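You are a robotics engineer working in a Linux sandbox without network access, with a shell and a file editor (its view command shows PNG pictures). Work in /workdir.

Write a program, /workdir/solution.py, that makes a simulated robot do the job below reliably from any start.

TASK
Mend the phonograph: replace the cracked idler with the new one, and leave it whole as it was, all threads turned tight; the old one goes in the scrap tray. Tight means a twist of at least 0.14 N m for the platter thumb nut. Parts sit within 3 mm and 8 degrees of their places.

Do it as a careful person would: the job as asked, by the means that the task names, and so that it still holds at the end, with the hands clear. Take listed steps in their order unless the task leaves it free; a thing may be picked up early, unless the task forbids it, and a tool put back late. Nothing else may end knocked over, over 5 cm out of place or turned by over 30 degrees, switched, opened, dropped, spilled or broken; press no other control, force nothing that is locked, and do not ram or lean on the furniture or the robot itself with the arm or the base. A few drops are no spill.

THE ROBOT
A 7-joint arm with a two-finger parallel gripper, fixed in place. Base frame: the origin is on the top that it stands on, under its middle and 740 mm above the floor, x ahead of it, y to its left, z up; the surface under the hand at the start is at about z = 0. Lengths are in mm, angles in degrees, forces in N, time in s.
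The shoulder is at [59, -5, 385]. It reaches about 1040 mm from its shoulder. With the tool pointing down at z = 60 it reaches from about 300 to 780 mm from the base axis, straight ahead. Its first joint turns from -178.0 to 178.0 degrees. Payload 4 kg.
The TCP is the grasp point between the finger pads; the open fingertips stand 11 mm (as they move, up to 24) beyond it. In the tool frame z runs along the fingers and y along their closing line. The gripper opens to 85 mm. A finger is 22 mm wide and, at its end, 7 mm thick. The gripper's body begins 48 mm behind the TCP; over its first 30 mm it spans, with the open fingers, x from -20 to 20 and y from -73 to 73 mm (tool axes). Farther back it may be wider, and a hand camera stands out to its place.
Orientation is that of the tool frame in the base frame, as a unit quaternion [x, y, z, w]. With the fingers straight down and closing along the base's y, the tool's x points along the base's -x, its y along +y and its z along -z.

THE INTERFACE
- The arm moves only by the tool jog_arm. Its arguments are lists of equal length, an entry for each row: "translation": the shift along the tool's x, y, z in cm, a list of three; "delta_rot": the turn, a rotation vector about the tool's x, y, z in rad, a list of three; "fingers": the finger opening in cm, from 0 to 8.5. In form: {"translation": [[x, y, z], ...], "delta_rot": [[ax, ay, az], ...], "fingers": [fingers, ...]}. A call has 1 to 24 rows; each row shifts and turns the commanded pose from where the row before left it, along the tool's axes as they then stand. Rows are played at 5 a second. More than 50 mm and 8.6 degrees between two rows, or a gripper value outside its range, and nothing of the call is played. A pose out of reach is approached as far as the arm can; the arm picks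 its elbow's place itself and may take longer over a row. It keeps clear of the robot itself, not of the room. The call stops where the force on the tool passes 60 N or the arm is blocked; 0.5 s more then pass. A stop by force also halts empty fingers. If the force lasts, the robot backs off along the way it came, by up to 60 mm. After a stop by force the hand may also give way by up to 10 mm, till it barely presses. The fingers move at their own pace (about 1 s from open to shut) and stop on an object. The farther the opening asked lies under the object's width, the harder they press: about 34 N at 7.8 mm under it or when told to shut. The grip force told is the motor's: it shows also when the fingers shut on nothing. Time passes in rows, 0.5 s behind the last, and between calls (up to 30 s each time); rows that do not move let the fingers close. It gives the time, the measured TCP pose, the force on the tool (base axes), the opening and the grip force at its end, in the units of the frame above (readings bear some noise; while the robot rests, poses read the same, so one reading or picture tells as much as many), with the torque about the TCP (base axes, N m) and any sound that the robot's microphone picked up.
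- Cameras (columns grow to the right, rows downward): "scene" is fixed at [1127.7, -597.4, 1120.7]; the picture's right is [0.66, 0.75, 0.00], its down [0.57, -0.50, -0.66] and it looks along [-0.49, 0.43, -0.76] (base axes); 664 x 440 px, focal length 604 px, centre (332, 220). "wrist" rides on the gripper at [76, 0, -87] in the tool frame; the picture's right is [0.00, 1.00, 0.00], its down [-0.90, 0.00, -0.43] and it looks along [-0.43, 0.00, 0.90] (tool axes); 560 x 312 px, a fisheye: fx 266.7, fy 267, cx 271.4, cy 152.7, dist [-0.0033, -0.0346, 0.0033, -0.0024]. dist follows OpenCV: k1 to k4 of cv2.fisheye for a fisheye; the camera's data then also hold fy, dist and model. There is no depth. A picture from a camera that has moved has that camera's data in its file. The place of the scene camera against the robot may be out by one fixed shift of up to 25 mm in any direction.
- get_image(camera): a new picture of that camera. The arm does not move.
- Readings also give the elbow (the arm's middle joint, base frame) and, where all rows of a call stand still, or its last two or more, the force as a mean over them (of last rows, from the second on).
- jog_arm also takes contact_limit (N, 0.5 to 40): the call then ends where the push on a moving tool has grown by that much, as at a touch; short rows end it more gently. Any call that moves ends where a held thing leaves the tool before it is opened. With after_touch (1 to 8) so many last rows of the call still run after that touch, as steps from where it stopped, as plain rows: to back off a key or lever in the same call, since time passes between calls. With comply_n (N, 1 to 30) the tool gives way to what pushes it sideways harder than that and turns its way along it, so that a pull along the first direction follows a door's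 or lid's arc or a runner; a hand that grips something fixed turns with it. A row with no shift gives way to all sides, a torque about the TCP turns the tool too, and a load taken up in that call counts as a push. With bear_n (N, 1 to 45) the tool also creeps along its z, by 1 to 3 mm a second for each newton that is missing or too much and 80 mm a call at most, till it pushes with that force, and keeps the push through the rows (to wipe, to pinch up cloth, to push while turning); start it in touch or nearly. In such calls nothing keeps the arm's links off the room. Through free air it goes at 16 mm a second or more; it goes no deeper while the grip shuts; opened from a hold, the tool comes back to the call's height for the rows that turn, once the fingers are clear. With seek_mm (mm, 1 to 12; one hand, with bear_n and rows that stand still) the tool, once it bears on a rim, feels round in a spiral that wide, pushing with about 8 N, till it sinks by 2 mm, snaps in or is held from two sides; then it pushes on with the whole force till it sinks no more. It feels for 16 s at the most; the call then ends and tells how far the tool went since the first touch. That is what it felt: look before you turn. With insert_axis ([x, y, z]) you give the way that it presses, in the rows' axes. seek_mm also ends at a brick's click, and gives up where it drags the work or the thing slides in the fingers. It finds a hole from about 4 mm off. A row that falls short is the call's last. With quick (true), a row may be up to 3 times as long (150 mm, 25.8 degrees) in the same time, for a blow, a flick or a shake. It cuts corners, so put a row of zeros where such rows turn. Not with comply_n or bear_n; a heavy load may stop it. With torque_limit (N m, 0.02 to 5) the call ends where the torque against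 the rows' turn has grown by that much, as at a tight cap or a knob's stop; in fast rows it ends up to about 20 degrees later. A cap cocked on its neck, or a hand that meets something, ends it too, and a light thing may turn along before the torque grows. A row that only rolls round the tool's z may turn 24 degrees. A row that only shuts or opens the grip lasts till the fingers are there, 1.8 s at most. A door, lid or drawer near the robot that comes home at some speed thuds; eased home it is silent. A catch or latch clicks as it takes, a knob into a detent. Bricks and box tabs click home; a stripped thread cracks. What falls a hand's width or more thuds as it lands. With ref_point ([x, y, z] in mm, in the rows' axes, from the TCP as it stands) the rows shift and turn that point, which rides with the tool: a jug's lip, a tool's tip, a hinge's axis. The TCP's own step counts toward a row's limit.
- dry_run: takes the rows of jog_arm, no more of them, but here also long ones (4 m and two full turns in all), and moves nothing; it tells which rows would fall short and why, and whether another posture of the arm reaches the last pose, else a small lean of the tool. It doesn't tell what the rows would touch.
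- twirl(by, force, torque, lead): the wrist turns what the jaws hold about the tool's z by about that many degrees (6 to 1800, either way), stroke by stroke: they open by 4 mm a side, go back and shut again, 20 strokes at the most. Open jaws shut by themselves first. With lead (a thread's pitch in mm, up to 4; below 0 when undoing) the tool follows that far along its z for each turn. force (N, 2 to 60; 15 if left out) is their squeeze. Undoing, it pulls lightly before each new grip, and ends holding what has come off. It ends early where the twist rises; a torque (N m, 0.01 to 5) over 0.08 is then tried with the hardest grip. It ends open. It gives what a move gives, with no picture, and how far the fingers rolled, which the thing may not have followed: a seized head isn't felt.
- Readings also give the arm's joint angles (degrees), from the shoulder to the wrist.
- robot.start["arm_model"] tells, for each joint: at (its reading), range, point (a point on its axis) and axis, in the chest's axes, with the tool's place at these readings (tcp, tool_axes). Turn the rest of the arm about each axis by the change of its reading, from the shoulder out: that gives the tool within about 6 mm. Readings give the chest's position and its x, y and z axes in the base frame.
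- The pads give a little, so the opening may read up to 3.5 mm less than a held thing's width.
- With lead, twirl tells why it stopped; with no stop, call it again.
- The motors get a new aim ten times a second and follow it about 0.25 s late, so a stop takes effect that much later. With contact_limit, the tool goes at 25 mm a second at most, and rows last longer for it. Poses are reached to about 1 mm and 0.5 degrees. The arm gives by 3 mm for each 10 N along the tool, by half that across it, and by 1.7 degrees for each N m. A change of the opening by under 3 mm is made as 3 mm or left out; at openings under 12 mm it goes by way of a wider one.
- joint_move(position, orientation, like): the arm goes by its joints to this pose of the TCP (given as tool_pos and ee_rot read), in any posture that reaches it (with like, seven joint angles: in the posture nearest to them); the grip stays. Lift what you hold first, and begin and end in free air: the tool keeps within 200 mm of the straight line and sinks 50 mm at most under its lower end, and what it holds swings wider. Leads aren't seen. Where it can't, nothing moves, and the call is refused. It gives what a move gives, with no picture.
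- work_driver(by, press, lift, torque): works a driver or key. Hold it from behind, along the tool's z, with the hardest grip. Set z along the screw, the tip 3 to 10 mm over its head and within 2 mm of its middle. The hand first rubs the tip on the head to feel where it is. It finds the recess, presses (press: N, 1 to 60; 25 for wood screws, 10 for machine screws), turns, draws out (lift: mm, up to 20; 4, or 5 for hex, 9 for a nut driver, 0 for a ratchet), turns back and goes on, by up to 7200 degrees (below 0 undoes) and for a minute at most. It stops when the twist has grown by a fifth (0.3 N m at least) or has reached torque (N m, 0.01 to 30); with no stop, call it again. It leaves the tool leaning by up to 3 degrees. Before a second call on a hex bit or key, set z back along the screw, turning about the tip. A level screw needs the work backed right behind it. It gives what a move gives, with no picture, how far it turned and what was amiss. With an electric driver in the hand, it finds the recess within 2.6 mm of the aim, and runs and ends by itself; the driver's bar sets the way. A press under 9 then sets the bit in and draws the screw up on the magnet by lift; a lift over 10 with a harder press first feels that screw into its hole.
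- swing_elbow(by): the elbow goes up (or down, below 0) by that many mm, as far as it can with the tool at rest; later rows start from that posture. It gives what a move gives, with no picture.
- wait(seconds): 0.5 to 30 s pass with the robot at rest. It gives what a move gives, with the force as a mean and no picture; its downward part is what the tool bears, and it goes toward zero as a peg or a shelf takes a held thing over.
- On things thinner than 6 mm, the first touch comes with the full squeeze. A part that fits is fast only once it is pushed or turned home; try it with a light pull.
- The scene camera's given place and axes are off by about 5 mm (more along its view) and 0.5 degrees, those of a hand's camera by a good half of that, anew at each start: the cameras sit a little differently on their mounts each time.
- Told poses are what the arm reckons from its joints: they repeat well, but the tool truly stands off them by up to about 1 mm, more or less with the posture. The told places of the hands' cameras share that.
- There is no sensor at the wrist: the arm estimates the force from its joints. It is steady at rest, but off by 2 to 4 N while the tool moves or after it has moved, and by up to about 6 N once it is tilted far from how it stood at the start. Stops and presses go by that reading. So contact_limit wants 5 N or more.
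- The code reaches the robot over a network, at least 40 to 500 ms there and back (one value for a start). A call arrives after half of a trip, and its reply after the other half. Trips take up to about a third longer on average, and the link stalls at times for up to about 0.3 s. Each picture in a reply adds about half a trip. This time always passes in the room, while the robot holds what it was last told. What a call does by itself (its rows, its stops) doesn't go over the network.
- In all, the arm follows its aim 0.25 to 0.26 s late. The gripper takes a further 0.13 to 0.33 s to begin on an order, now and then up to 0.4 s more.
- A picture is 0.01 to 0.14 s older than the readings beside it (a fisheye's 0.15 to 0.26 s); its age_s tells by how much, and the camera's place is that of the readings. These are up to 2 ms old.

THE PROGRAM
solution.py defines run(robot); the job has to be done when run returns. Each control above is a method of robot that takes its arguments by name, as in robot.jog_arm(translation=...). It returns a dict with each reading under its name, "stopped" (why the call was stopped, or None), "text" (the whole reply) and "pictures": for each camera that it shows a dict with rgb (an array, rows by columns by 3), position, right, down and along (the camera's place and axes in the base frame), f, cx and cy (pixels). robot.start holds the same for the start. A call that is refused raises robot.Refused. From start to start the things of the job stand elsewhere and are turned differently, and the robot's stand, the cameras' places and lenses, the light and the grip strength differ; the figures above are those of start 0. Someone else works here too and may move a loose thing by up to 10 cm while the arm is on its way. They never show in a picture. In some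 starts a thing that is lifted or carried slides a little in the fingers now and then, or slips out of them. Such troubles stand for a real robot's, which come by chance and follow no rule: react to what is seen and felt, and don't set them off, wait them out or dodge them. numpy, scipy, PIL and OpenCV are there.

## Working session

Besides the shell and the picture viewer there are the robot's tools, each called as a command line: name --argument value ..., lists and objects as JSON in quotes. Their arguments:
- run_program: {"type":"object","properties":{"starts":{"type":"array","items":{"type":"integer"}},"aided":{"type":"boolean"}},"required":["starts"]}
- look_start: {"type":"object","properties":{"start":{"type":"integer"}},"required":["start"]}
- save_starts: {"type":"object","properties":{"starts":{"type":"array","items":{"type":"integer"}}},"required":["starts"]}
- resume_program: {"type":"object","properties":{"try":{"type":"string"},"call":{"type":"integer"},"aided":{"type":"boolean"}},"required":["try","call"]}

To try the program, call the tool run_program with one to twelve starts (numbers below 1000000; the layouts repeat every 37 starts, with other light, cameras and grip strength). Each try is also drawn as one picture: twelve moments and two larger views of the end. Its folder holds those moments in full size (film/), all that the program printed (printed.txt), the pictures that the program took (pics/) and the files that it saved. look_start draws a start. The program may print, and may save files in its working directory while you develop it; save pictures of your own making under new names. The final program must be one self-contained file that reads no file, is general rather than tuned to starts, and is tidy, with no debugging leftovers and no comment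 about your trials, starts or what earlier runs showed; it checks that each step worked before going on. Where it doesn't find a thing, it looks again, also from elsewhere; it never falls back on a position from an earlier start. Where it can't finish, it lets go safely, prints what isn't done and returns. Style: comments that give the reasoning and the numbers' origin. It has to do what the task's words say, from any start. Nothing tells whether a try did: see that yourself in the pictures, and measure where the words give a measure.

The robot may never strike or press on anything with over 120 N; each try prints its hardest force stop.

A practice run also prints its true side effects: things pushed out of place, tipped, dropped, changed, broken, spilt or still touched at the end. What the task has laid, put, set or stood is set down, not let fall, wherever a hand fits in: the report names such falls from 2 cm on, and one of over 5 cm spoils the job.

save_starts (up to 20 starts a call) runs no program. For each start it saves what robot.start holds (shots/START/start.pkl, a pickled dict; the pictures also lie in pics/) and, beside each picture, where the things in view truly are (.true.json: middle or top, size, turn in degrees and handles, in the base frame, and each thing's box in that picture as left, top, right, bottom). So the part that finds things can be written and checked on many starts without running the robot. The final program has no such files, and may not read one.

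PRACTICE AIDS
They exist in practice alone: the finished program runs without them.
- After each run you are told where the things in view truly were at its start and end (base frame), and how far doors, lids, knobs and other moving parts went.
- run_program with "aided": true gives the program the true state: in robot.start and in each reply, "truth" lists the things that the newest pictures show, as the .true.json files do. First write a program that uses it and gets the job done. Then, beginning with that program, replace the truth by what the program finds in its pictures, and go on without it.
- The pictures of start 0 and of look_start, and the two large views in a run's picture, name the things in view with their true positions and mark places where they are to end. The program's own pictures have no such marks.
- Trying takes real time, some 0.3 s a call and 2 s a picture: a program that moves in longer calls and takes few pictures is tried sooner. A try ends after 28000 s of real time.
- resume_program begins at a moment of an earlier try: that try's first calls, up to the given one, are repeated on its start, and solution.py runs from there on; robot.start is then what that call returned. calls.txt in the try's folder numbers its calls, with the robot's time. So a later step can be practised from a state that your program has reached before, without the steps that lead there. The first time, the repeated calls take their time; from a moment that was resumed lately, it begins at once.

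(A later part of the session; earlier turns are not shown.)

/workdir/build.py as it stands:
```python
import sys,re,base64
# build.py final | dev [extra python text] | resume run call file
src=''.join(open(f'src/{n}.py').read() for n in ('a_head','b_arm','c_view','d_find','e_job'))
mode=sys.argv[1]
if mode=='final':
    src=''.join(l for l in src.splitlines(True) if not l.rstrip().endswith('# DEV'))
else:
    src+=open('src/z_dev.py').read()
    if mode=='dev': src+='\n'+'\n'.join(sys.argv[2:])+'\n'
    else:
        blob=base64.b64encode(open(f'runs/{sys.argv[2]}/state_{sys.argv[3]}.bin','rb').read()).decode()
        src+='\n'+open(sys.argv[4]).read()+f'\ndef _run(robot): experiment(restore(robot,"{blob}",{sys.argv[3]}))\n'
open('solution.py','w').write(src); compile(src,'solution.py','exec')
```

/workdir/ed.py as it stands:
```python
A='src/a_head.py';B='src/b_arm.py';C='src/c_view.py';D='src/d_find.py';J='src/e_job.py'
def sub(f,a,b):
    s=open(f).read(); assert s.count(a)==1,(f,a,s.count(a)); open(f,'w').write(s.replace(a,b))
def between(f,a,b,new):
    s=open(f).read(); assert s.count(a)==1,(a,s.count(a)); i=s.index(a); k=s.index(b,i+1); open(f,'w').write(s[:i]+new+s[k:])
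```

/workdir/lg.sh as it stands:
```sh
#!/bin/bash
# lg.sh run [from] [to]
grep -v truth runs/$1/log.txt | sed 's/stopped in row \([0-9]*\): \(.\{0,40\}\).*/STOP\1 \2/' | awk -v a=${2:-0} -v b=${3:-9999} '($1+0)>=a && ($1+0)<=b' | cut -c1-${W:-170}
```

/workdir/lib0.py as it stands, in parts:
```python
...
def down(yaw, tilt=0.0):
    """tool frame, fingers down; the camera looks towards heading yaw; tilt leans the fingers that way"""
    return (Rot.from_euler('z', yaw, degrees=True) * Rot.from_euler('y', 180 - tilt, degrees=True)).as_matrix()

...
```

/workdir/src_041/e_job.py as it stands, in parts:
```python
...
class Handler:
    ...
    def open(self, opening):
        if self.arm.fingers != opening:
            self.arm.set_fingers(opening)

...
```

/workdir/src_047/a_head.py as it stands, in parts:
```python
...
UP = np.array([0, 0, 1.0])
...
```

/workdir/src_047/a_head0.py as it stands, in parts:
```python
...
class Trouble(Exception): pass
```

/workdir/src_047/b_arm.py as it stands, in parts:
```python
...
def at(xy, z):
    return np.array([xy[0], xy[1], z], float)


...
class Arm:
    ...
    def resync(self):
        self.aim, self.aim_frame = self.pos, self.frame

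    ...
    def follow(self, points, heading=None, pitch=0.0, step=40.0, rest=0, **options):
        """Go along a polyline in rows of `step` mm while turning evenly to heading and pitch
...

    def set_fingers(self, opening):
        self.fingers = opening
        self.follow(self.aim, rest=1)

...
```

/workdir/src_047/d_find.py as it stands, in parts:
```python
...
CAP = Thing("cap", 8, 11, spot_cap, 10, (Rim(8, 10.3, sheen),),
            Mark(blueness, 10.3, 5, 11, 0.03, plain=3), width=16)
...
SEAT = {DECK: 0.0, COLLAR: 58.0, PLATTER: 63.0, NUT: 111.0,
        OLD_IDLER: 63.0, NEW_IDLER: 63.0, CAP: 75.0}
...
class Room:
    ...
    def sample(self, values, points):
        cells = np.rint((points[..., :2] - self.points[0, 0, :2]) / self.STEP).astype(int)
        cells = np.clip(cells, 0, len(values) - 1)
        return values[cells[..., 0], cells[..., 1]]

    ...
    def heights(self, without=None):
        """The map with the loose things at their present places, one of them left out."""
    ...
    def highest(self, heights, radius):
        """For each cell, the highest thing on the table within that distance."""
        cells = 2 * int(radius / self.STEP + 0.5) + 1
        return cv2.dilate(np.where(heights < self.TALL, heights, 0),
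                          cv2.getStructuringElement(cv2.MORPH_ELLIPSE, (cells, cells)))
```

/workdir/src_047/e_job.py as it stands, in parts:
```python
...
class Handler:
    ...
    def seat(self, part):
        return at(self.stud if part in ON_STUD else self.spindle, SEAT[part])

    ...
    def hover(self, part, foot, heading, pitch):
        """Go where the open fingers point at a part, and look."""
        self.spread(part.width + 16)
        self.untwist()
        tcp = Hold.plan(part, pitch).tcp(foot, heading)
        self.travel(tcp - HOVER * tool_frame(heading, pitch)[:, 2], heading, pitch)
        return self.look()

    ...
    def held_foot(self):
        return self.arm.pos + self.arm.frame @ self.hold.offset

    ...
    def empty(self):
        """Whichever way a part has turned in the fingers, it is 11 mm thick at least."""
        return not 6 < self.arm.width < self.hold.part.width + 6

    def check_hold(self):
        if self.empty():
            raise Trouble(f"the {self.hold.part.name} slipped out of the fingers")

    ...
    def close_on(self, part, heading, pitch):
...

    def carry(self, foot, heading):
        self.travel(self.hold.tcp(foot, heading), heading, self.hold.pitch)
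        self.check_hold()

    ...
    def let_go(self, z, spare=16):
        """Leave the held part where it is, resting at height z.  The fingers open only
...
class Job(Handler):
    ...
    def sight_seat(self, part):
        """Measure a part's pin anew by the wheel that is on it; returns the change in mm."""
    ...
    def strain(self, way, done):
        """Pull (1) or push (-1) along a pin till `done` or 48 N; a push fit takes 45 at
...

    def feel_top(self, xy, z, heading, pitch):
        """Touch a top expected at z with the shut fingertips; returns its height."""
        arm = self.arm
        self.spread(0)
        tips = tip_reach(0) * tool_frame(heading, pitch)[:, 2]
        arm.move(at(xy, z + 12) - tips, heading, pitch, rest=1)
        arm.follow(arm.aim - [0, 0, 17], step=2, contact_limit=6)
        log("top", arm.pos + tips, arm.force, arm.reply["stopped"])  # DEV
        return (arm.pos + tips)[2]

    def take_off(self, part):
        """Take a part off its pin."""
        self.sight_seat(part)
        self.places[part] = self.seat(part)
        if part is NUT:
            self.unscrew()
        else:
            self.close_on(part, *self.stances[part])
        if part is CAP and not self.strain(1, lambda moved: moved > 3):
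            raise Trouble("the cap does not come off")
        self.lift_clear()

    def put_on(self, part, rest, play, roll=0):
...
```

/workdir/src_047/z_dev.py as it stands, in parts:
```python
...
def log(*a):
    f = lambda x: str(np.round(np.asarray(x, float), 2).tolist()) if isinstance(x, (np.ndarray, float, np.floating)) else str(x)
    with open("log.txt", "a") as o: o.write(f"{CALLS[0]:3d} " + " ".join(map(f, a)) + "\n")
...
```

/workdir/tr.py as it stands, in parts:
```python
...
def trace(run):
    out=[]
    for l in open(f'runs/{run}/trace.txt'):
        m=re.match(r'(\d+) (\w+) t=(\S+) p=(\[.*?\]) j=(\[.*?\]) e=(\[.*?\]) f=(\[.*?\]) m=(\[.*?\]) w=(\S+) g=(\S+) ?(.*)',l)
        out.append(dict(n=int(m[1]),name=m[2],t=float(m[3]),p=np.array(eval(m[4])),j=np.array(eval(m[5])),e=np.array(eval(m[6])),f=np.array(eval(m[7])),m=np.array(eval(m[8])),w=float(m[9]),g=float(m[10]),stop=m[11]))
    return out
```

```bash
cd /workdir && d=$(ls -d runs/05*_start59 | tail -1); W=260 ./lg.sh ${d#runs/}; grep " T " $d/log.txt | cut -c1-260 | head -3
```

```text
124 measure cracked idler [455.08, -71.71, 63.0] 0.9 last [452.41, -70.76, 63.0] tcp [452.4, -71.0, 157.2] [-12.2, 33.9, -2.7, 114.5, 3.3, 31.7, -80.3]
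126 grip cap [455.2, -71.8, 102.2] 16.0 [1.8, 0.2, 3.1] 41.9
128 pull [455.2, -71.8, 102.2] [1.7, -0.4, -3.1] [0.11, 0.16, 0.19] 16.0
129 pull [455.2, -71.8, 102.2] [3.0, -0.7, -7.8] [0.1, 0.14, 0.18] 16.0
130 pull [455.1, -71.8, 102.3] [3.6, -0.8, -9.9] [0.12, 0.14, 0.19] 16.0
131 pull [454.5, -71.6, 102.3] [3.7, -0.9, -13.5] [0.05, 0.17, 0.18] 16.0
132 pull [453.6, -71.4, 102.3] [2.8, -0.4, -15.8] [0.08, 0.12, 0.09] 16.0
133 T [('phonograph deck', [485.0, 1.0, 61.0], 0), ('idler cap', [454.0, -71.0, 81.0], 0), ('cracked idler', [454.0, -71.0, 69.0], 0)]
134 pull [451.4, -70.3, 102.6] [-0.8, 0.8, -20.6] [0.09, -0.06, -0.19] 16.0
135 pull [454.0, -70.7, 105.1] [-0.8, 1.7, -19.8] [0.26, -0.05, 0.08] 16.0
136 pull [454.4, -70.1, 107.2] [0.1, 2.6, -20.0] [0.22, 0.04, 0.09] 16.0
137 T [('phonograph deck', [486.0, 2.0, 64.0], 1), ('idler cap', [455.0, -70.0, 86.0], 1), ('cracked idler', [454.0, -70.0, 74.0], 1)]
138 pull [454.3, -70.0, 107.7] [0.4, 3.9, -20.1] [0.1, 0.06, 0.16] 16.0
139 pull [454.1, -69.5, 109.4] [0.6, 4.2, -20.5] [0.06, 0.2, 0.18] 16.0
140 T [('phonograph deck', [486.0, 3.0, 65.0], 2), ('idler cap', [455.0, -69.0, 88.0], 1), ('cracked idler', [454.0, -70.0, 76.0], 2)]
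141 pull [454.3, -69.5, 110.6] [-0.2, 3.5, -21.1] [0.1, 0.14, 0.21] 16.0
142 pull [454.3, -69.5, 112.1] [0.1, 3.6, -21.2] [0.13, 0.14, 0.27] 16.0
143 T [('phonograph deck', [486.0, 3.0, 67.0], 2), ('idler cap', [455.0, -69.0, 90.0], 1), ('cracked idler', [454.0, -69.0, 78.0], 2)]
144 HEARD jog_arm heard: pop
144 pull [454.4, -71.7, 120.9] [-1.9, -0.8, -0.8] [0.11, -0.08, 0.12] 16.0
145 T [('phonograph deck', [484.0, 1.0, 61.0], 0), ('idler cap', [455.0, -71.0, 99.0], 2), ('cracked idler', [452.0, -71.0, 69.0], 0)]
133 T [('phonograph deck', [485.0, 1.0, 61.0], 0), ('idler cap', [454.0, -71.0, 81.0], 0), ('cracked idler', [454.0, -71.0, 69.0], 0)]
137 T [('phonograph deck', [486.0, 2.0, 64.0], 1), ('idler cap', [455.0, -70.0, 86.0], 1), ('cracked idler', [454.0, -70.0, 74.0], 1)]
140 T [('phonograph deck', [486.0, 3.0, 65.0], 2), ('idler cap', [455.0, -69.0, 88.0], 1), ('cracked idler', [454.0, -70.0, 76.0], 2)]
```

```bash
cd /workdir && cat > exp.py <<'E'
def experiment(job):
    arm=job.arm
    def T():
        r=job.robot.get_image(camera="scene"); log("T",[ (x["name"],x.get("centre"),x.get("tilt")) for x in r.get("truth",[]) if "deck" in x["name"] or "cap" in x["name"] or "crack" in x["name"]])
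    job.sight_seat(CAP); job.sight_seat(CAP); job.places[CAP]=job.seat(CAP); T()
    job.close_on(CAP,*job.stances[CAP]); z=arm.pos[2]; rest=arm.force; a=arm.aim
    for tug in (6,8,10,12,15,20):
        arm.follow(a+[0,0,tug])
        log("tug", tug, arm.pos, arm.force-rest, arm.width); popped="heard: pop" in arm.reply["text"]; T()
        if popped: break
        arm.follow(a,step=2); log("back",arm.pos,arm.force-rest)
E
python build.py resume 041_start59 121 exp.py
```

```text
(no output)
```

resume_program --try "041_start59" --call 121 --aided true

```text
start 59: the program ran to its end; ended at 277 s after 23 calls; force stops 0; side effects: ph keeper is still touched; picture: runs/055_start59/film.png
truly, at the start (base frame, mm): phonograph deck middle [487.0, 1.0, 61.0], turned 30.0 degrees; new idler middle [708.0, -86.0, 6.0], turned -33.0 degrees; phonograph platter middle [461.0, -14.0, 87.0], turned 30.0 degrees; platter thumb nut middle [461.0, -14.0, 120.0], turned 30.0 degrees; scrap tray top [860.0, -100.0, 4.0], turned -12.0 degrees
truly, at the end (base frame, mm): phonograph deck middle [486.0, 2.0, 61.0], turned 30.0 degrees; new idler middle [708.0, -86.0, 6.0], turned -33.0 degrees; phonograph platter middle [296.0, 250.0, 24.0], turned 169.0 degrees; idler cap middle [458.0, -72.0, 103.0], turned 30.0 degrees; platter thumb nut middle [710.0, 53.0, 9.0], turned -22.0 degrees; cracked idler middle [455.0, -71.0, 69.0], turned 30.0 degrees; scrap tray top [860.0, -100.0, 4.0], turned -12.0 degrees; phonograph leaflet middle [654.0, 304.0, 133.0], turned 3.0 degrees; scrap tray middle [860.0, -100.0, 11.0], turned -12.0 degrees
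```

```bash
cd /workdir && d=$(ls -d runs/05*_start59 | tail -1); W=260 ./lg.sh ${d#runs/}
```

```text
124 measure cracked idler [455.3, -71.63, 63.0] 0.88 last [452.41, -70.76, 63.0] tcp [452.2, -71.1, 157.1] [-11.7, 33.9, -2.1, 114.6, 2.6, 31.6, -79.7]
126 measure cracked idler [455.0, -71.47, 63.0] 0.84 last [455.3, -71.63, 63.0] tcp [455.1, -71.8, 157.0] [-11.8, 34.1, -2.1, 114.0, 2.6, 31.9, -79.6]
127 T [('phonograph deck', [487.0, 1.0, 61.0], 0), ('idler cap', [456.0, -72.0, 81.0], 0), ('cracked idler', [456.0, -72.0, 69.0], 0)]
129 grip cap [455.3, -71.3, 101.7] 16.0 [-0.9, 0.8, 0.9] 41.5
131 tug 6 [455.2, -71.3, 101.8] [3.6, -0.6, -14.5] 16.0
132 T [('phonograph deck', [487.0, 1.0, 61.0], 0), ('idler cap', [456.0, -72.0, 81.0], 0), ('cracked idler', [456.0, -72.0, 69.0], 0)]
133 back [455.2, -71.3, 101.7] [-0.1, -0.1, 0.0]
134 tug 8 [452.7, -70.4, 101.8] [0.7, 0.4, -18.6] 16.0
135 T [('phonograph deck', [485.0, 2.0, 61.0], 0), ('idler cap', [454.0, -71.0, 81.0], 0), ('cracked idler', [454.0, -71.0, 69.0], 0)]
136 back [454.6, -71.5, 101.9] [-4.5, 0.1, 0.4]
137 tug 10 [454.3, -70.3, 105.2] [1.3, 0.4, -18.9] 16.0
138 T [('phonograph deck', [486.0, 2.0, 63.0], 1), ('idler cap', [455.0, -71.0, 84.0], 1), ('cracked idler', [455.0, -71.0, 72.0], 1)]
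139 back [454.9, -71.7, 102.0] [-1.8, -0.9, -0.5]
140 tug 12 [453.9, -69.7, 106.3] [0.6, 1.3, -19.0] 16.0
141 T [('phonograph deck', [486.0, 2.0, 64.0], 1), ('idler cap', [454.0, -70.0, 85.0], 1), ('cracked idler', [454.0, -70.0, 73.0], 1)]
142 back [454.3, -71.6, 102.1] [-3.6, 0.6, -1.5]
143 HEARD jog_arm heard: pop
143 tug 15 [458.2, -72.1, 122.7] [0.5, -1.4, 3.7] 16.0
144 T [('phonograph deck', [486.0, 2.0, 61.0], 0), ('idler cap', [459.0, -72.0, 105.0], 1), ('cracked idler', [455.0, -71.0, 69.0], 0)]
```

```bash
cd /workdir && cat > exp.py <<'E'
def experiment(job):
    arm=job.arm
    def T():
        r=job.robot.get_image(camera="scene"); log("T",[ (x["name"],x.get("centre"),x.get("tilt")) for x in r.get("truth",[]) if "deck" in x["name"] or "cap" in x["name"] or "crack" in x["name"]])
    h=job.stances[CAP][0]
    for pitch in (4,12,20,28):
        job.stances[CAP]=(h,pitch)
        job.sight_seat(CAP); job.places[CAP]=job.seat(CAP); T()
        job.close_on(CAP,*job.stances[CAP]); z=arm.pos[2]; rest=arm.force; a=arm.aim
        for tug in (20,30,40):
            arm.follow(a+[0,0,tug])
            log("tug", pitch, tug, arm.pos, arm.force-rest, arm.width); popped="heard: pop" in arm.reply["text"]; T()
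            if popped: return
            arm.follow(a,step=3); log("back",arm.pos,arm.force-rest)
        job.let_go(75)
E
python build.py resume 049_start84 121 exp.py
```

```text
(no output)
```

resume_program --try "049_start84" --call 121 --aided true

```text
start 84: the program ran to its end; ended at 321 s after 47 calls; force stops 0; side effects: ph keeper is still touched; picture: runs/056_start84/film.png
truly, at the start (base frame, mm): phonograph deck middle [712.0, -11.0, 61.0], turned 138.0 degrees; new idler middle [341.0, 183.0, 6.0], turned -93.0 degrees; phonograph platter middle [734.0, -31.0, 87.0], turned 138.0 degrees; platter thumb nut middle [734.0, -31.0, 120.0], turned 138.0 degrees; scrap tray top [403.0, 21.0, 4.0], turned 2.0 degrees; phonograph leaflet middle [477.0, -316.0, 133.0], turned -176.0 degrees; scrap tray middle [403.0, 21.0, 11.0], turned 2.0 degrees
truly, at the end (base frame, mm): phonograph deck middle [690.0, -7.0, 61.0], turned 138.0 degrees; new idler middle [341.0, 183.0, 6.0], turned -93.0 degrees; phonograph platter middle [526.0, -116.0, 24.0], turned 127.0 degrees; idler cap middle [772.0, -15.0, 101.0], turned 138.0 degrees; platter thumb nut middle [531.0, 102.0, 9.0], turned -176.0 degrees; cracked idler middle [769.0, -14.0, 69.0], turned 138.0 degrees; scrap tray top [403.0, 21.0, 4.0], turned 2.0 degrees; scrap tray middle [403.0, 21.0, 11.0], turned 2.0 degrees; phonograph leaflet middle [477.0, -316.0, 133.0], turned -176.0 degrees
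```

```bash
cd /workdir && d=$(ls -d runs/05*_start84 | tail -1); W=200 ./lg.sh ${d#runs/}
```

```text
124 measure cracked idler [790.54, -18.17, 63.0] 0.98 last [790.44, -18.01, 63.0] tcp [786.3, -19.5, 156.7] [-6.6, 72.3, -20.5, 28.7, 18.6, 76.9, 19.9]
125 T [('phonograph deck', [712.0, -11.0, 61.0], 0), ('idler cap', [791.0, -18.0, 81.0], 0), ('cracked idler', [791.0, -18.0, 69.0], 0)]
127 grip cap [789.7, -18.7, 102.6] 15.9 [2.2, -0.5, 1.9] 36.9
129 tug 4 20 [786.2, -18.7, 102.6] [7.6, -0.1, -11.5] 15.9
130 T [('phonograph deck', [709.0, -10.0, 61.0], 0), ('idler cap', [787.0, -18.0, 81.0], 0), ('cracked idler', [787.0, -18.0, 69.0], 0)]
131 back [786.2, -18.7, 102.7] [-10.0, -0.2, 0.2]
132 STOPPED jog_arm STOP1 the arm was blocked; the commanded pose 
132 tug 4 30 [783.1, -18.1, 102.9] [-1.8, 0.6, -2.9] 15.9
133 T [('phonograph deck', [705.0, -10.0, 61.0], 0), ('idler cap', [784.0, -18.0, 81.0], 0), ('cracked idler', [784.0, -18.0, 69.0], 0)]
134 back [783.9, -18.2, 102.9] [-16.5, 0.7, 0.5]
135 STOPPED jog_arm STOP1 the arm was blocked; the commanded pose 
135 tug 4 40 [780.3, -18.3, 103.0] [-1.7, 1.8, -4.3] 15.9
136 T [('phonograph deck', [702.0, -10.0, 61.0], 0), ('idler cap', [780.0, -18.0, 81.0], 0), ('cracked idler', [780.0, -18.0, 69.0], 0)]
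137 back [781.4, -18.1, 103.0] [-20.8, 2.8, 2.6]
141 best cracked idler 0.87 [778.37, -19.33, 63.0]
141 measure cracked idler [780.26, -17.57, 63.0] 0.96 last [790.54, -18.17, 63.0] tcp [777.0, -23.8, 156.9] [-13.1, 64.4, -24.9, 50.5, 20.2, 57.8, 17.4]
143 measure cracked idler [780.29, -17.64, 63.0] 0.97 last [780.26, -17.57, 63.0] tcp [767.1, -23.1, 157.8] [-13.7, 62.8, -24.8, 54.0, 20.2, 55.9, 16.7]
144 T [('phonograph deck', [702.0, -10.0, 61.0], 0), ('idler cap', [780.0, -18.0, 81.0], 0), ('cracked idler', [780.0, -18.0, 69.0], 0)]
146 grip cap [777.9, -19.1, 103.7] 15.9 [-0.6, 2.4, 1.3] 36.7
148 tug 12 20 [774.5, -19.5, 103.6] [9.8, -2.6, -16.1] 15.9
149 T [('phonograph deck', [698.0, -10.0, 61.0], 0), ('idler cap', [777.0, -18.0, 81.0], 0), ('cracked idler', [777.0, -18.0, 69.0], 0)]
150 back [774.5, -19.5, 103.6] [-6.0, -2.9, -1.6]
151 tug 12 30 [771.2, -17.7, 103.8] [9.6, -1.3, -15.4] 15.9
152 T [('phonograph deck', [695.0, -9.0, 61.0], 0), ('idler cap', [774.0, -16.0, 81.0], 0), ('cracked idler', [774.0, -16.0, 69.0], 0)]
153 back [771.4, -17.5, 104.0] [-14.3, -1.3, 0.5]
154 STOPPED jog_arm STOP1 the arm was blocked; the commanded pose 
154 tug 12 40 [767.0, -15.6, 104.2] [0.5, -2.7, -5.7] 15.9
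155 T [('phonograph deck', [690.0, -7.0, 61.0], 0), ('idler cap', [769.0, -14.0, 81.0], 0), ('cracked idler', [769.0, -14.0, 69.0], 0)]
156 back [770.8, -16.1, 104.0] [-18.3, -0.6, -0.3]
160 best cracked idler 0.89 [771.79, -13.3, 63.0]
160 measure cracked idler [771.47, -13.96, 63.0] 0.97 last [780.29, -17.64, 63.0] tcp [758.1, -27.1, 156.0] [-19.5, 58.7, -27.5, 68.6, 20.5, 39.5, 16.9]
162 measure cracked idler [771.81, -14.42, 63.0] 1.0 last [771.47, -13.96, 63.0] tcp [749.4, -23.6, 155.3] [-19.6, 57.7, -27.3, 71.1, 20.6, 38.0, 16.2]
163 T [('phonograph deck', [693.0, -7.0, 61.0], 0), ('idler cap', [772.0, -15.0, 81.0], 0), ('cracked idler', [772.0, -15.0, 69.0], 0)]
165 grip cap [767.5, -16.6, 103.4] 15.9 [2.0, -0.7, -1.4] 36.6
167 HEARD jog_arm heard: pop stops so far: 3
167 tug 20 20 [767.4, -17.2, 124.0] [-2.1, 2.2, 1.5] 15.9
168 T [('phonograph deck', [690.0, -7.0, 61.0], 0), ('idler cap', [772.0, -15.0, 101.0], 1), ('cracked idler', [769.0, -14.0, 69.0], 0)]
```

```bash
cd /workdir && python - <<'E'
import re,glob,os,numpy as np
out=[]
for d in sorted(glob.glob('runs/0[2-4]*_start*')):
    if not (os.path.exists(d+'/log.txt') and os.path.exists(d+'/trace.txt')): continue
    T={}
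    for l in open(d+'/trace.txt'):
        m=re.match(r'(\d+) (\w+) t=\S+ p=(\[.*?\]).* f=(\[.*?\])',l)
        if m: T[int(m[1])]=(eval(m[3]),eval(m[4]))
    for l in open(d+'/log.txt'):
        m=re.match(r'\s*(\d+) grip platter \[(.*?)\]',l)
        if m and eval(m[2])[2]>100:
            n=int(m[1]); ks=[k for k in T if k>n]
            if n in T and ks:
                k=min(ks); out.append((d[5:],T[n][1][2],T[k][1][2],T[k][0][2]-T[n][0][2]))
a=np.array([o[1:] for o in out]); print(len(a)); print('rest',np.percentile(a[:,0],[0,5,50,95,100])); print('after',np.percentile(a[:,1],[0,5,50,95,100])); print('crit',np.percentile(np.minimum(a[:,0],0)-a[:,1],[0,5,50,95,100])); print('rise',np.percentile(a[:,2],[0,5,50,95,100]))
print([o for o in out if o[0].endswith(('start10','start47','start84'))])
E
grep -n "strain\|lift_clear" src/e_job.py
```

```text
113
rest [-2.4  -1.34  0.8   3.    3.5 ]
after [-8.9  -7.34 -4.6  -1.26  1.3 ]
crit [-1.9   0.6   4.4   6.68  8.2 ]
rise [24.4  52.98 68.5  69.3  69.5 ]
[('027_start10', 0.5, -5.3, 68.7), ('029_start47', 0.9, -2.9, 68.49999999999999), ('031_start10', 1.2, -5.9, 68.7), ('049_start84', 1.6, -5.2, 68.39999999999999)]
472:    def lift_clear(self):
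571:        self.lift_clear()
777:    def strain(self, way, done):
790:            log("strain", arm.pos, arm.force, arm.width)  # DEV
813:        if part is CAP and not self.strain(1, lambda moved: moved > 3):
815:        self.lift_clear()
993:        snapped = self.strain(-1, lambda moved: arm.snaps > snaps)
1046:            self.lift_clear()
```

```bash
cd /workdir && python - <<'E'
from ed import *
sub(B,'''    def set_fingers(self, opening):
''','''    def swing_elbow(self, by):
        self.reply = self.robot.swing_elbow(by=by)
        self.resync()

    def set_fingers(self, opening):
''')
between(J,"    def lift_clear(self):","    def carry(self",'''    def lift(self, by, step):
        """Raise the held part; returns False, with the hand down again, if it is fast.  The
        hand then stays behind, or reads 15 N or more of the deck's weight; under the
        platter, the heaviest part, it reads 8 at most."""
        arm = self.arm
        z, rest = arm.pos[2], min(arm.force[2], 0)
        played = arm.follow(arm.aim + by * UP, step=step)
        log("lift", by, played, arm.pos, arm.pos[2] - z, arm.force, rest, arm.width)  # DEV
        came = played and arm.pos[2] - z > by / 2 and rest - arm.force[2] < 12
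        if not came and not self.empty():
            arm.follow(at(arm.pos, z), step=3, contact_limit=8)
        self.check_hold()
        return came

    def lift_clear(self):
        """Straight up till the held part is 12 mm over whatever stands beneath it.  One
        that does not come is let go: carried off, it would drag the deck along."""
        room, part, foot = self.room, self.hold.part, self.held_foot()
        beneath = room.sample(room.highest(room.heights(part), part.radius + 5), foot)
        if not self.lift(max(beneath + 12 - foot[2], 10), step=5):
            self.let_go(foot[2])
            raise Trouble(f"the {part.name} does not come free")

''')
between(J,"    def strain(self, way, done):","    def feel_top(self",'''    def press(self, done):
        """Push down till `done` or 48 N; a push fit takes 45 at most.  The arm bends aside
        under such a load, by 0.15 mm for each newton; up to 3 mm of that are taken out step
        by step.  Far out it is soft, and may need 30 mm of lead."""
        arm = self.arm
        rest, aside = arm.force, np.zeros(2)
        for _ in range(30):
            load = arm.force - rest
            if done() or load[2] > 48:
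                break
            shift = np.clip(aside + 0.15 * load[:2], -3, 3) - aside
            aside += shift
            arm.follow(arm.aim + at(shift, -1.5))
            log("strain", arm.pos, arm.force, arm.width)  # DEV
        return done()

    def tug_cap(self, heading, pitch):
        """A steady pull of 20 N tips the deck up; against a tug of one row its inertia
        holds it down.  If the cap stays on, the pins are measured again later."""
        self.close_on(CAP, heading, pitch)
        for tug in (20, 30, 40):
            if self.lift(tug, step=tug + 1):
                return
            self.troubled = True
        self.let_go(SEAT[CAP])
        raise Trouble("the cap does not come off")

    def pull_off_cap(self):
        """Far out the shoulder has little strength to spare.  At 730 mm it lifts 10 N with
        the hand upright, 17 with the hand pitched so that the wrist comes in to 555 mm, and
        over 20 with the elbow let down sideways to its own height as well."""
        arm, seat = self.arm, self.seat(CAP)
        beyond = np.linalg.norm((seat - arm.shoulder)[:2]) - 555
        if beyond < 0:
            return self.tug_cap(*self.stances[CAP])
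        # At over 35 degrees the wrist would stand straight.
        stance = self.stance(CAP, seat, min(np.degrees(np.arcsin(beyond / arm.hand_length)), 35))
        self.hover(CAP, seat, *stance)
        drop = arm.reply["elbow"][2] - arm.shoulder[2] - 50
        arm.swing_elbow(-drop)
        try:
            self.tug_cap(*stance)
        finally:
            arm.swing_elbow(drop)

''')
sub(J,'''        else:
            self.close_on(part, *self.stances[part])
        if part is CAP and not self.strain(1, lambda moved: moved > 3):
            raise Trouble("the cap does not come off")
''','''        elif part is CAP:
            self.pull_off_cap()
        else:
            self.close_on(part, *self.stances[part])
''')
sub(J,"self.strain(-1, lambda moved: arm.snaps > snaps)","self.press(lambda: arm.snaps > snaps)")
E
python build.py dev; awk 'length>100 && !/# DEV/ {print FILENAME": "FNR": "length}' src/[a-e]_*.py
```

```text
(no output)
```

run_program --starts '[84,10,47,121,158,195,59,7,13]' --aided true

```text
start 84: the program ran to its end; ended at 643 s after 319 calls; force stops 0; side effects: none; picture: runs/057_start84/film.png
truly, at the start (base frame, mm): phonograph deck middle [712.0, -11.0, 61.0], turned 138.0 degrees; new idler middle [341.0, 183.0, 6.0], turned -93.0 degrees; phonograph platter middle [734.0, -31.0, 87.0], turned 138.0 degrees; platter thumb nut middle [734.0, -31.0, 120.0], turned 138.0 degrees; scrap tray top [403.0, 21.0, 4.0], turned 2.0 degrees; phonograph leaflet middle [477.0, -316.0, 133.0], turned -176.0 degrees; scrap tray middle [403.0, 21.0, 11.0], turned 2.0 degrees
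truly, at the end (base frame, mm): phonograph deck middle [712.0, -11.0, 61.0], turned 137.0 degrees; phonograph platter middle [734.0, -32.0, 87.0], turned 138.0 degrees; platter thumb nut middle [734.0, -32.0, 120.0], turned -147.0 degrees; cracked idler middle [400.0, 21.0, 10.0], turned 89.0 degrees; scrap tray top [403.0, 21.0, 4.0], turned 2.0 degrees; phonograph leaflet middle [477.0, -316.0, 133.0], turned -176.0 degrees; scrap tray middle [403.0, 21.0, 11.0], turned 2.0 degrees
The phonograph is mended.

start 10: the program ran to its end; ended at 604 s after 269 calls; force stops 0; side effects: pressed on tin ledge with the arm or base; picture: runs/057_start10/film.png
truly, at the start (base frame, mm): phonograph deck middle [712.0, -11.0, 61.0], turned 138.0 degrees; new idler middle [341.0, 183.0, 6.0], turned -93.0 degrees; phonograph platter middle [734.0, -31.0, 87.0], turned 138.0 degrees; platter thumb nut middle [734.0, -31.0, 120.0], turned 138.0 degrees; scrap tray top [403.0, 21.0, 4.0], turned 2.0 degrees; phonograph leaflet middle [477.0, -316.0, 133.0], turned -176.0 degrees; scrap tray middle [403.0, 21.0, 11.0], turned 2.0 degrees
truly, at the end (base frame, mm): phonograph deck middle [701.0, -10.0, 61.0], turned 137.0 degrees; new idler middle [341.0, 183.0, 6.0], turned -93.0 degrees; phonograph platter middle [723.0, -31.0, 87.0], turned 137.0 degrees; platter thumb nut middle [624.0, 47.0, 67.0], turned -92.0 degrees; scrap tray top [403.0, 21.0, 4.0], turned 2.0 degrees; phonograph leaflet middle [477.0, -316.0, 133.0], turned -176.0 degrees; scrap tray middle [403.0, 21.0, 11.0], turned 2.0 degrees
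Trouble: a move fell short: stopped in row 9: the held thing left the tool; the commanded pose is now the measured one
Trouble: the fingers missed the fallen thumb nut
Trouble: the fingers missed the fallen thumb nut
Trouble: a move fell short: stopped in row 8: the arm was blocked (forearm on something outside); the commanded pose is now the measured one
Trouble: a move fell short: stopped in row 7: the arm was blocked (upper arm on something outside); the commanded pose is now the measured one
Trouble: the thumb nut does not come free
Trouble: the fingers missed the thumb nut
Trouble: the fingers missed the thumb nut
Not done: take off the thumb nut, take off the platter, find the cracked idler, take off the cap, scrap the cracked idler, fit the new idler, fit the cap, fit the platter, start the thumb nut, tighten the thumb nut

start 47: the program ran to its end; ended at 646 s after 321 calls; force stops 0; side effects: none; picture: runs/057_start47/film.png
truly, at the start (base frame, mm): phonograph deck middle [712.0, -11.0, 61.0], turned 138.0 degrees; new idler middle [341.0, 183.0, 6.0], turned -93.0 degrees; phonograph platter middle [734.0, -31.0, 87.0], turned 138.0 degrees; platter thumb nut middle [734.0, -31.0, 120.0], turned 138.0 degrees; scrap tray top [403.0, 21.0, 4.0], turned 2.0 degrees; scrap tray middle [403.0, 21.0, 11.0], turned 2.0 degrees
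truly, at the end (base frame, mm): phonograph deck middle [712.0, -11.0, 61.0], turned 138.0 degrees; phonograph platter middle [735.0, -31.0, 87.0], turned 138.0 degrees; platter thumb nut middle [734.0, -31.0, 120.0], turned -147.0 degrees; cracked idler middle [402.0, 23.0, 10.0], turned 133.0 degrees; scrap tray top [403.0, 21.0, 4.0], turned 2.0 degrees; phonograph leaflet middle [477.0, -316.0, 133.0], turned -176.0 degrees; scrap tray middle [403.0, 21.0, 11.0], turned 2.0 degrees
The phonograph is mended.

start 121: the program ran to its end; ended at 1707 s after 788 calls; force stops 0; side effects: none; picture: runs/057_start121/film.png
truly, at the start (base frame, mm): phonograph deck middle [712.0, -11.0, 61.0], turned 138.0 degrees; new idler middle [341.0, 183.0, 6.0], turned -93.0 degrees; phonograph platter middle [734.0, -31.0, 87.0], turned 138.0 degrees; platter thumb nut middle [734.0, -31.0, 120.0], turned 138.0 degrees; scrap tray top [403.0, 21.0, 4.0], turned 2.0 degrees; scrap tray middle [403.0, 21.0, 11.0], turned 2.0 degrees
truly, at the end (base frame, mm): phonograph deck middle [710.0, -12.0, 61.0], turned 137.0 degrees; phonograph platter middle [732.0, -33.0, 87.0], turned 138.0 degrees; platter thumb nut middle [732.0, -33.0, 120.0], turned -147.0 degrees; cracked idler middle [403.0, 22.0, 10.0], turned 132.0 degrees; scrap tray top [403.0, 21.0, 4.0], turned 2.0 degrees; scrap tray middle [403.0, 21.0, 11.0], turned 2.0 degrees; phonograph leaflet middle [475.0, -324.0, 133.0], turned -174.0 degrees
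Trouble: the new idler does not come to stand upright
Trouble: the new idler does not come to stand upright
The phonograph is mended.

start 158: the program ran to its end; ended at 655 s after 335 calls; force stops 0; side effects: none; picture: runs/057_start158/film.png
truly, at the start (base frame, mm): phonograph deck middle [712.0, -11.0, 61.0], turned 138.0 degrees; new idler middle [341.0, 183.0, 6.0], turned -93.0 degrees; phonograph platter middle [734.0, -31.0, 87.0], turned 138.0 degrees; platter thumb nut middle [734.0, -31.0, 120.0], turned 138.0 degrees; scrap tray top [403.0, 21.0, 4.0], turned 2.0 degrees; scrap tray middle [403.0, 21.0, 11.0], turned 2.0 degrees
truly, at the end (base frame, mm): phonograph deck middle [710.0, -15.0, 61.0], turned 136.0 degrees; phonograph platter middle [731.0, -36.0, 87.0], turned 142.0 degrees; platter thumb nut middle [731.0, -35.0, 120.0], turned -149.0 degrees; cracked idler middle [401.0, 22.0, 10.0], turned 130.0 degrees; scrap tray top [403.0, 21.0, 4.0], turned 2.0 degrees; phonograph leaflet middle [477.0, -316.0, 133.0], turned -176.0 degrees; scrap tray middle [403.0, 21.0, 11.0], turned 2.0 degrees
The phonograph is mended.

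start 195: the program ran to its end; ended at 735 s after 367 calls; force stops 0; side effects: none; picture: runs/057_start195/film.png
truly, at the start (base frame, mm): phonograph deck middle [712.0, -11.0, 61.0], turned 138.0 degrees; new idler middle [341.0, 183.0, 6.0], turned -93.0 degrees; phonograph platter middle [734.0, -31.0, 87.0], turned 138.0 degrees; platter thumb nut middle [734.0, -31.0, 120.0], turned 138.0 degrees; scrap tray top [403.0, 21.0, 4.0], turned 2.0 degrees; scrap tray middle [403.0, 21.0, 11.0], turned 2.0 degrees
truly, at the end (base frame, mm): phonograph deck middle [712.0, -11.0, 61.0], turned 138.0 degrees; phonograph platter middle [734.0, -31.0, 87.0], turned 138.0 degrees; platter thumb nut middle [734.0, -31.0, 120.0], turned -103.0 degrees; cracked idler middle [402.0, 21.0, 10.0], turned 133.0 degrees; scrap tray top [403.0, 21.0, 4.0], turned 2.0 degrees; phonograph leaflet middle [477.0, -316.0, 133.0], turned -176.0 degrees; scrap tray middle [403.0, 21.0, 11.0], turned 2.0 degrees
Trouble: a move fell short: stopped in row 11: the held thing left the tool; the commanded pose is now the measured one
The phonograph is mended.

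start 59: the program ran to its end; ended at 561 s after 302 calls; force stops 0; side effects: none; picture: runs/057_start59/film.png
truly, at the start (base frame, mm): phonograph deck middle [487.0, 1.0, 61.0], turned 30.0 degrees; new idler middle [708.0, -86.0, 6.0], turned -33.0 degrees; phonograph platter middle [461.0, -14.0, 87.0], turned 30.0 degrees; platter thumb nut middle [461.0, -14.0, 120.0], turned 30.0 degrees; scrap tray top [860.0, -100.0, 4.0], turned -12.0 degrees
truly, at the end (base frame, mm): phonograph deck middle [483.0, 0.0, 61.0], turned 29.0 degrees; phonograph platter middle [456.0, -14.0, 87.0], turned 31.0 degrees; platter thumb nut middle [456.0, -14.0, 120.0], turned 101.0 degrees; cracked idler middle [859.0, -100.0, 10.0], turned 107.0 degrees; scrap tray top [860.0, -101.0, 4.0], turned -12.0 degrees; phonograph leaflet middle [654.0, 304.0, 133.0], turned 3.0 degrees
The phonograph is mended.

start 7: the program ran to its end; ended at 591 s after 314 calls; force stops 0; side effects: none; picture: runs/057_start7/film.png
truly, at the start (base frame, mm): phonograph deck middle [444.0, -70.0, 61.0], turned 18.0 degrees; new idler middle [833.0, -90.0, 6.0], turned 24.0 degrees; phonograph platter middle [416.0, -79.0, 87.0], turned 18.0 degrees; platter thumb nut middle [416.0, -79.0, 120.0], turned 18.0 degrees; scrap tray top [716.0, -37.0, 4.0], turned -4.0 degrees
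truly, at the end (base frame, mm): phonograph deck middle [443.0, -69.0, 61.0], turned 17.0 degrees; phonograph platter middle [415.0, -77.0, 87.0], turned 17.0 degrees; platter thumb nut middle [414.0, -78.0, 120.0], turned 88.0 degrees; cracked idler middle [715.0, -37.0, 10.0], turned 157.0 degrees; scrap tray top [716.0, -37.0, 4.0], turned -4.0 degrees; scrap tray middle [716.0, -37.0, 11.0], turned -4.0 degrees; phonograph leaflet middle [604.0, 242.0, 133.0], turned -4.0 degrees
The phonograph is mended.

start 13: the program ran to its end; ended at 613 s after 301 calls; force stops 0; side effects: none; picture: runs/057_start13/film.png
truly, at the start (base frame, mm): phonograph deck middle [485.0, -20.0, 61.0], turned -3.0 degrees; new idler middle [690.0, -208.0, 6.0], turned -45.0 degrees; phonograph platter middle [455.0, -18.0, 87.0], turned -3.0 degrees; platter thumb nut middle [455.0, -18.0, 120.0], turned -3.0 degrees; scrap tray top [833.0, -14.0, 4.0], turned 27.0 degrees
truly, at the end (base frame, mm): phonograph deck middle [485.0, -20.0, 61.0], turned -4.0 degrees; phonograph platter middle [455.0, -18.0, 87.0], turned -3.0 degrees; platter thumb nut middle [455.0, -18.0, 120.0], turned 74.0 degrees; cracked idler middle [832.0, -16.0, 10.0], turned 115.0 degrees; scrap tray top [834.0, -14.0, 4.0], turned 27.0 degrees; phonograph leaflet middle [606.0, 252.0, 133.0], turned 0.0 degrees
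The phonograph is mended.
```

View /workdir/runs/057_start10/film.png

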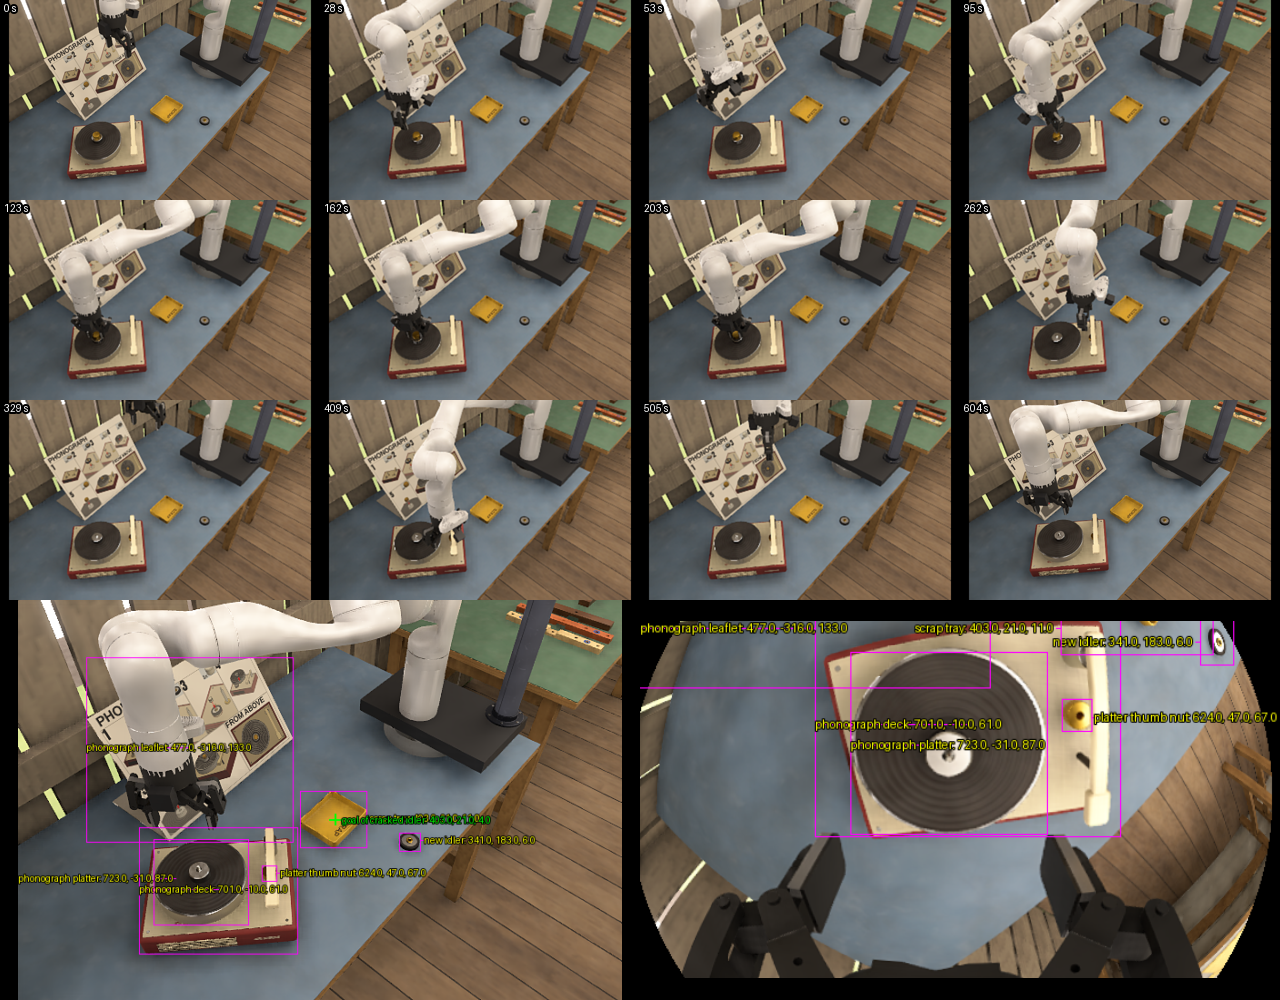

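```bash
cd /workdir && W=210 ./lg.sh 057_start10 88 300 | grep -v "== trouble"; for s in 84 47 121 158 195 59 7 13; do echo "-- $s"; grep -A3 "grip cap" runs/057_start$s/log.txt | grep -v truth | grep -E "lift|HEARD" | head -3 | cut -c1-130; done
```

```text
 93 stroke [735.1, -31.9, 144.5] [-4.8, 0.9, 1.3] 0.15 27.8 30.0 247.6
 95 lift 10 True [735.3, -31.6, 166.2] 10.3 [-0.8, -0.2, -1.4] -2.7 27.8
 96 STOPPED jog_arm STOP9 the held thing left the tool; the comman
 96 TROUBLE a move fell short: STOP9 the held thing left the tool; the comman
112 marks thumb nut 0.65 [343.5, 58.75, 0.0] 0.23 [840.5, -9.5, 58.0] 0.29 [714.5, -112.75, 95.0] 0.0 [751.25, -13.0, 111.0]
112 best thumb nut 0.4 [548.81, 4.25, 0.0]
123 marks thumb nut 0.51 [347.56, -23.46, 0.0] 0.2 [779.81, -121.46, 58.0] 0.31 [825.31, -28.71, 95.0] 0.01 [713.31, -42.71, 111.0]
123 best thumb nut 0.31 [548.81, 2.75, 0.0]
134 marks thumb nut 0.37 [442.46, 68.83, 0.0] 0.23 [853.71, -29.17, 58.0] 0.12 [795.96, -48.42, 95.0] 0.01 [750.46, -23.92, 111.0]
134 best thumb nut 0.74 [553.31, -0.25, 0.0]
134 found thumb nut 1 [553.31, -0.25, 0.0] [0.0, 0.0, 1.0]
140 salvage thumb nut [553.31, -0.25, 0.0] [0.0, 0.0, 1.0] -135.0 -16 -16.0 short 51.95 0.0
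140 TROUBLE the fingers missed the fallen thumb nut
156 marks thumb nut 0.37 [437.5, 67.0, 0.0] 4.7 [638.75, 40.75, 58.0] 0.31 [652.75, 16.25, 95.0] 0.02 [736.75, -55.5, 111.0]
156 found thumb nut 4.7 [638.75, 40.75, 58.0] [0.0, 0.0, 1.0]
162 STOPPED jog_arm STOP2 the held thing left the tool; the comman
162 salvage thumb nut [638.75, 40.75, 58.0] [0.0, 0.0, 1.0] 0.0 20 20.0 short 53.91 0.0
162 TROUBLE the fingers missed the fallen thumb nut
178 marks thumb nut 0.47 [464.75, 57.5, 0.0] 0.11 [813.0, 19.0, 58.0] 0.41 [641.5, -26.5, 95.0] 0.01 [737.75, -49.25, 111.0]
178 best thumb nut 0.44 [674.81, 145.25, 0.0]
189 marks thumb nut 0.56 [347.56, -23.46, 0.0] 0.19 [828.81, 8.04, 58.0] 0.28 [823.56, -28.71, 95.0] 0.02 [755.31, -21.71, 111.0]
189 best thumb nut 0.31 [548.81, 5.75, 0.0]
190 STOPPED jog_arm STOP8 the arm was blocked (forearm on somethin
190 TROUBLE a move fell short: STOP8 the arm was blocked (forearm on somethin
204 marks thumb nut 0.26 [458.5, 2.25, 0.0] 0.27 [661.5, -92.25, 58.0] 0.1 [771.75, 19.75, 95.0] 0.0 [287.0, -248.0, 111.0]
204 best thumb nut 0.59 [553.31, -0.25, 0.0]
215 marks thumb nut 0.49 [347.56, -16.46, 0.0] 0.2 [662.56, -93.46, 58.0] 0.26 [823.56, -28.71, 95.0] 0.02 [732.56, -53.21, 111.0]
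215 best thumb nut 0.3 [548.81, 2.75, 0.0]
216 STOPPED jog_arm STOP7 the arm was blocked (upper arm on someth
216 TROUBLE a move fell short: STOP7 the arm was blocked (upper arm on someth
230 marks thumb nut 0.52 [466.5, -11.25, 0.0] 5.38 [638.0, 41.25, 58.0] 0.32 [688.75, -109.25, 95.0] 0.04 [751.75, -41.0, 111.0]
230 found thumb nut 5.38 [638.0, 41.25, 58.0] [0.0, 0.0, 1.0]
236 salvage thumb nut [638.0, 41.25, 58.0] [0.0, 0.0, 1.0] 15.0 12 12.0 short 42.18 29.2
237 lift 34.68 True [626.9, 37.2, 156.5] 29.4 [5.1, -0.6, -20.6] 0 28.5
240 TROUBLE the thumb nut does not come free
246 measure deck [723.07, -32.01, 0.0] 0.98 last [734.59, -31.78, 0.0] tcp [735.1, -31.7, 191.7] [-13.1, 66.1, -35.9, 42.0, 33.2, 78.7, -13.3]
248 measure deck [723.16, -31.96, 0.0] 0.98 last [723.07, -32.01, 0.0] tcp [723.1, -31.9, 192.2] [-14.4, 64.1, -36.0, 46.9, 33.0, 76.4, -14.7]
253 TROUBLE the fingers missed the thumb nut
259 measure deck [722.92, -32.1, 0.0] 0.98 last [723.16, -31.96, 0.0] tcp [723.7, -32.7, 192.3] [9.3, 62.3, 36.1, 48.7, -32.5, 76.6, 15.1]
264 TROUBLE the fingers missed the thumb nut
-- 84
131 HEARD jog_arm heard: pop
131 lift 20 True [780.9, -18.5, 123.6] 19.7 [0.7, 2.3, -1.1] -1.0 15.6
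-- 47
131 HEARD jog_arm heard: pop
131 lift 20 True [780.4, -17.5, 123.1] 20.0 [-1.4, -0.6, -1.6] -0.3 15.9
-- 121
131 lift 20 True [778.9, -19.4, 109.2] 4.8 [4.8, 0.6, -17.9] 0 15.7
133 HEARD jog_arm heard: pop
-- 158
131 lift 20 True [779.3, -20.9, 108.7] 4.5 [4.0, 0.5, -20.2] -0.8 15.6
133 lift 30 True [773.9, -20.8, 121.4] 16.4 [-0.7, 1.8, -25.6] -2.1 15.6
-- 195
132 HEARD jog_arm heard: pop
132 lift 20 True [782.8, -23.8, 123.6] 20.2 [-0.7, -0.7, -1.3] 0 16.0
-- 59
128 HEARD jog_arm heard: pop
128 lift 20 True [456.0, -71.0, 127.1] 25.7 [0.1, 0.2, 6.3] 0 16.0
-- 7
128 HEARD jog_arm heard: pop
128 lift 20 True [397.3, -133.0, 121.8] 20.2 [0.5, -0.7, -0.2] 0 16.0
-- 13
128 HEARD jog_arm heard: pop
128 lift 20 True [419.6, -63.2, 121.4] 20.0 [1.1, 0.6, -0.2] 0 16.0
```

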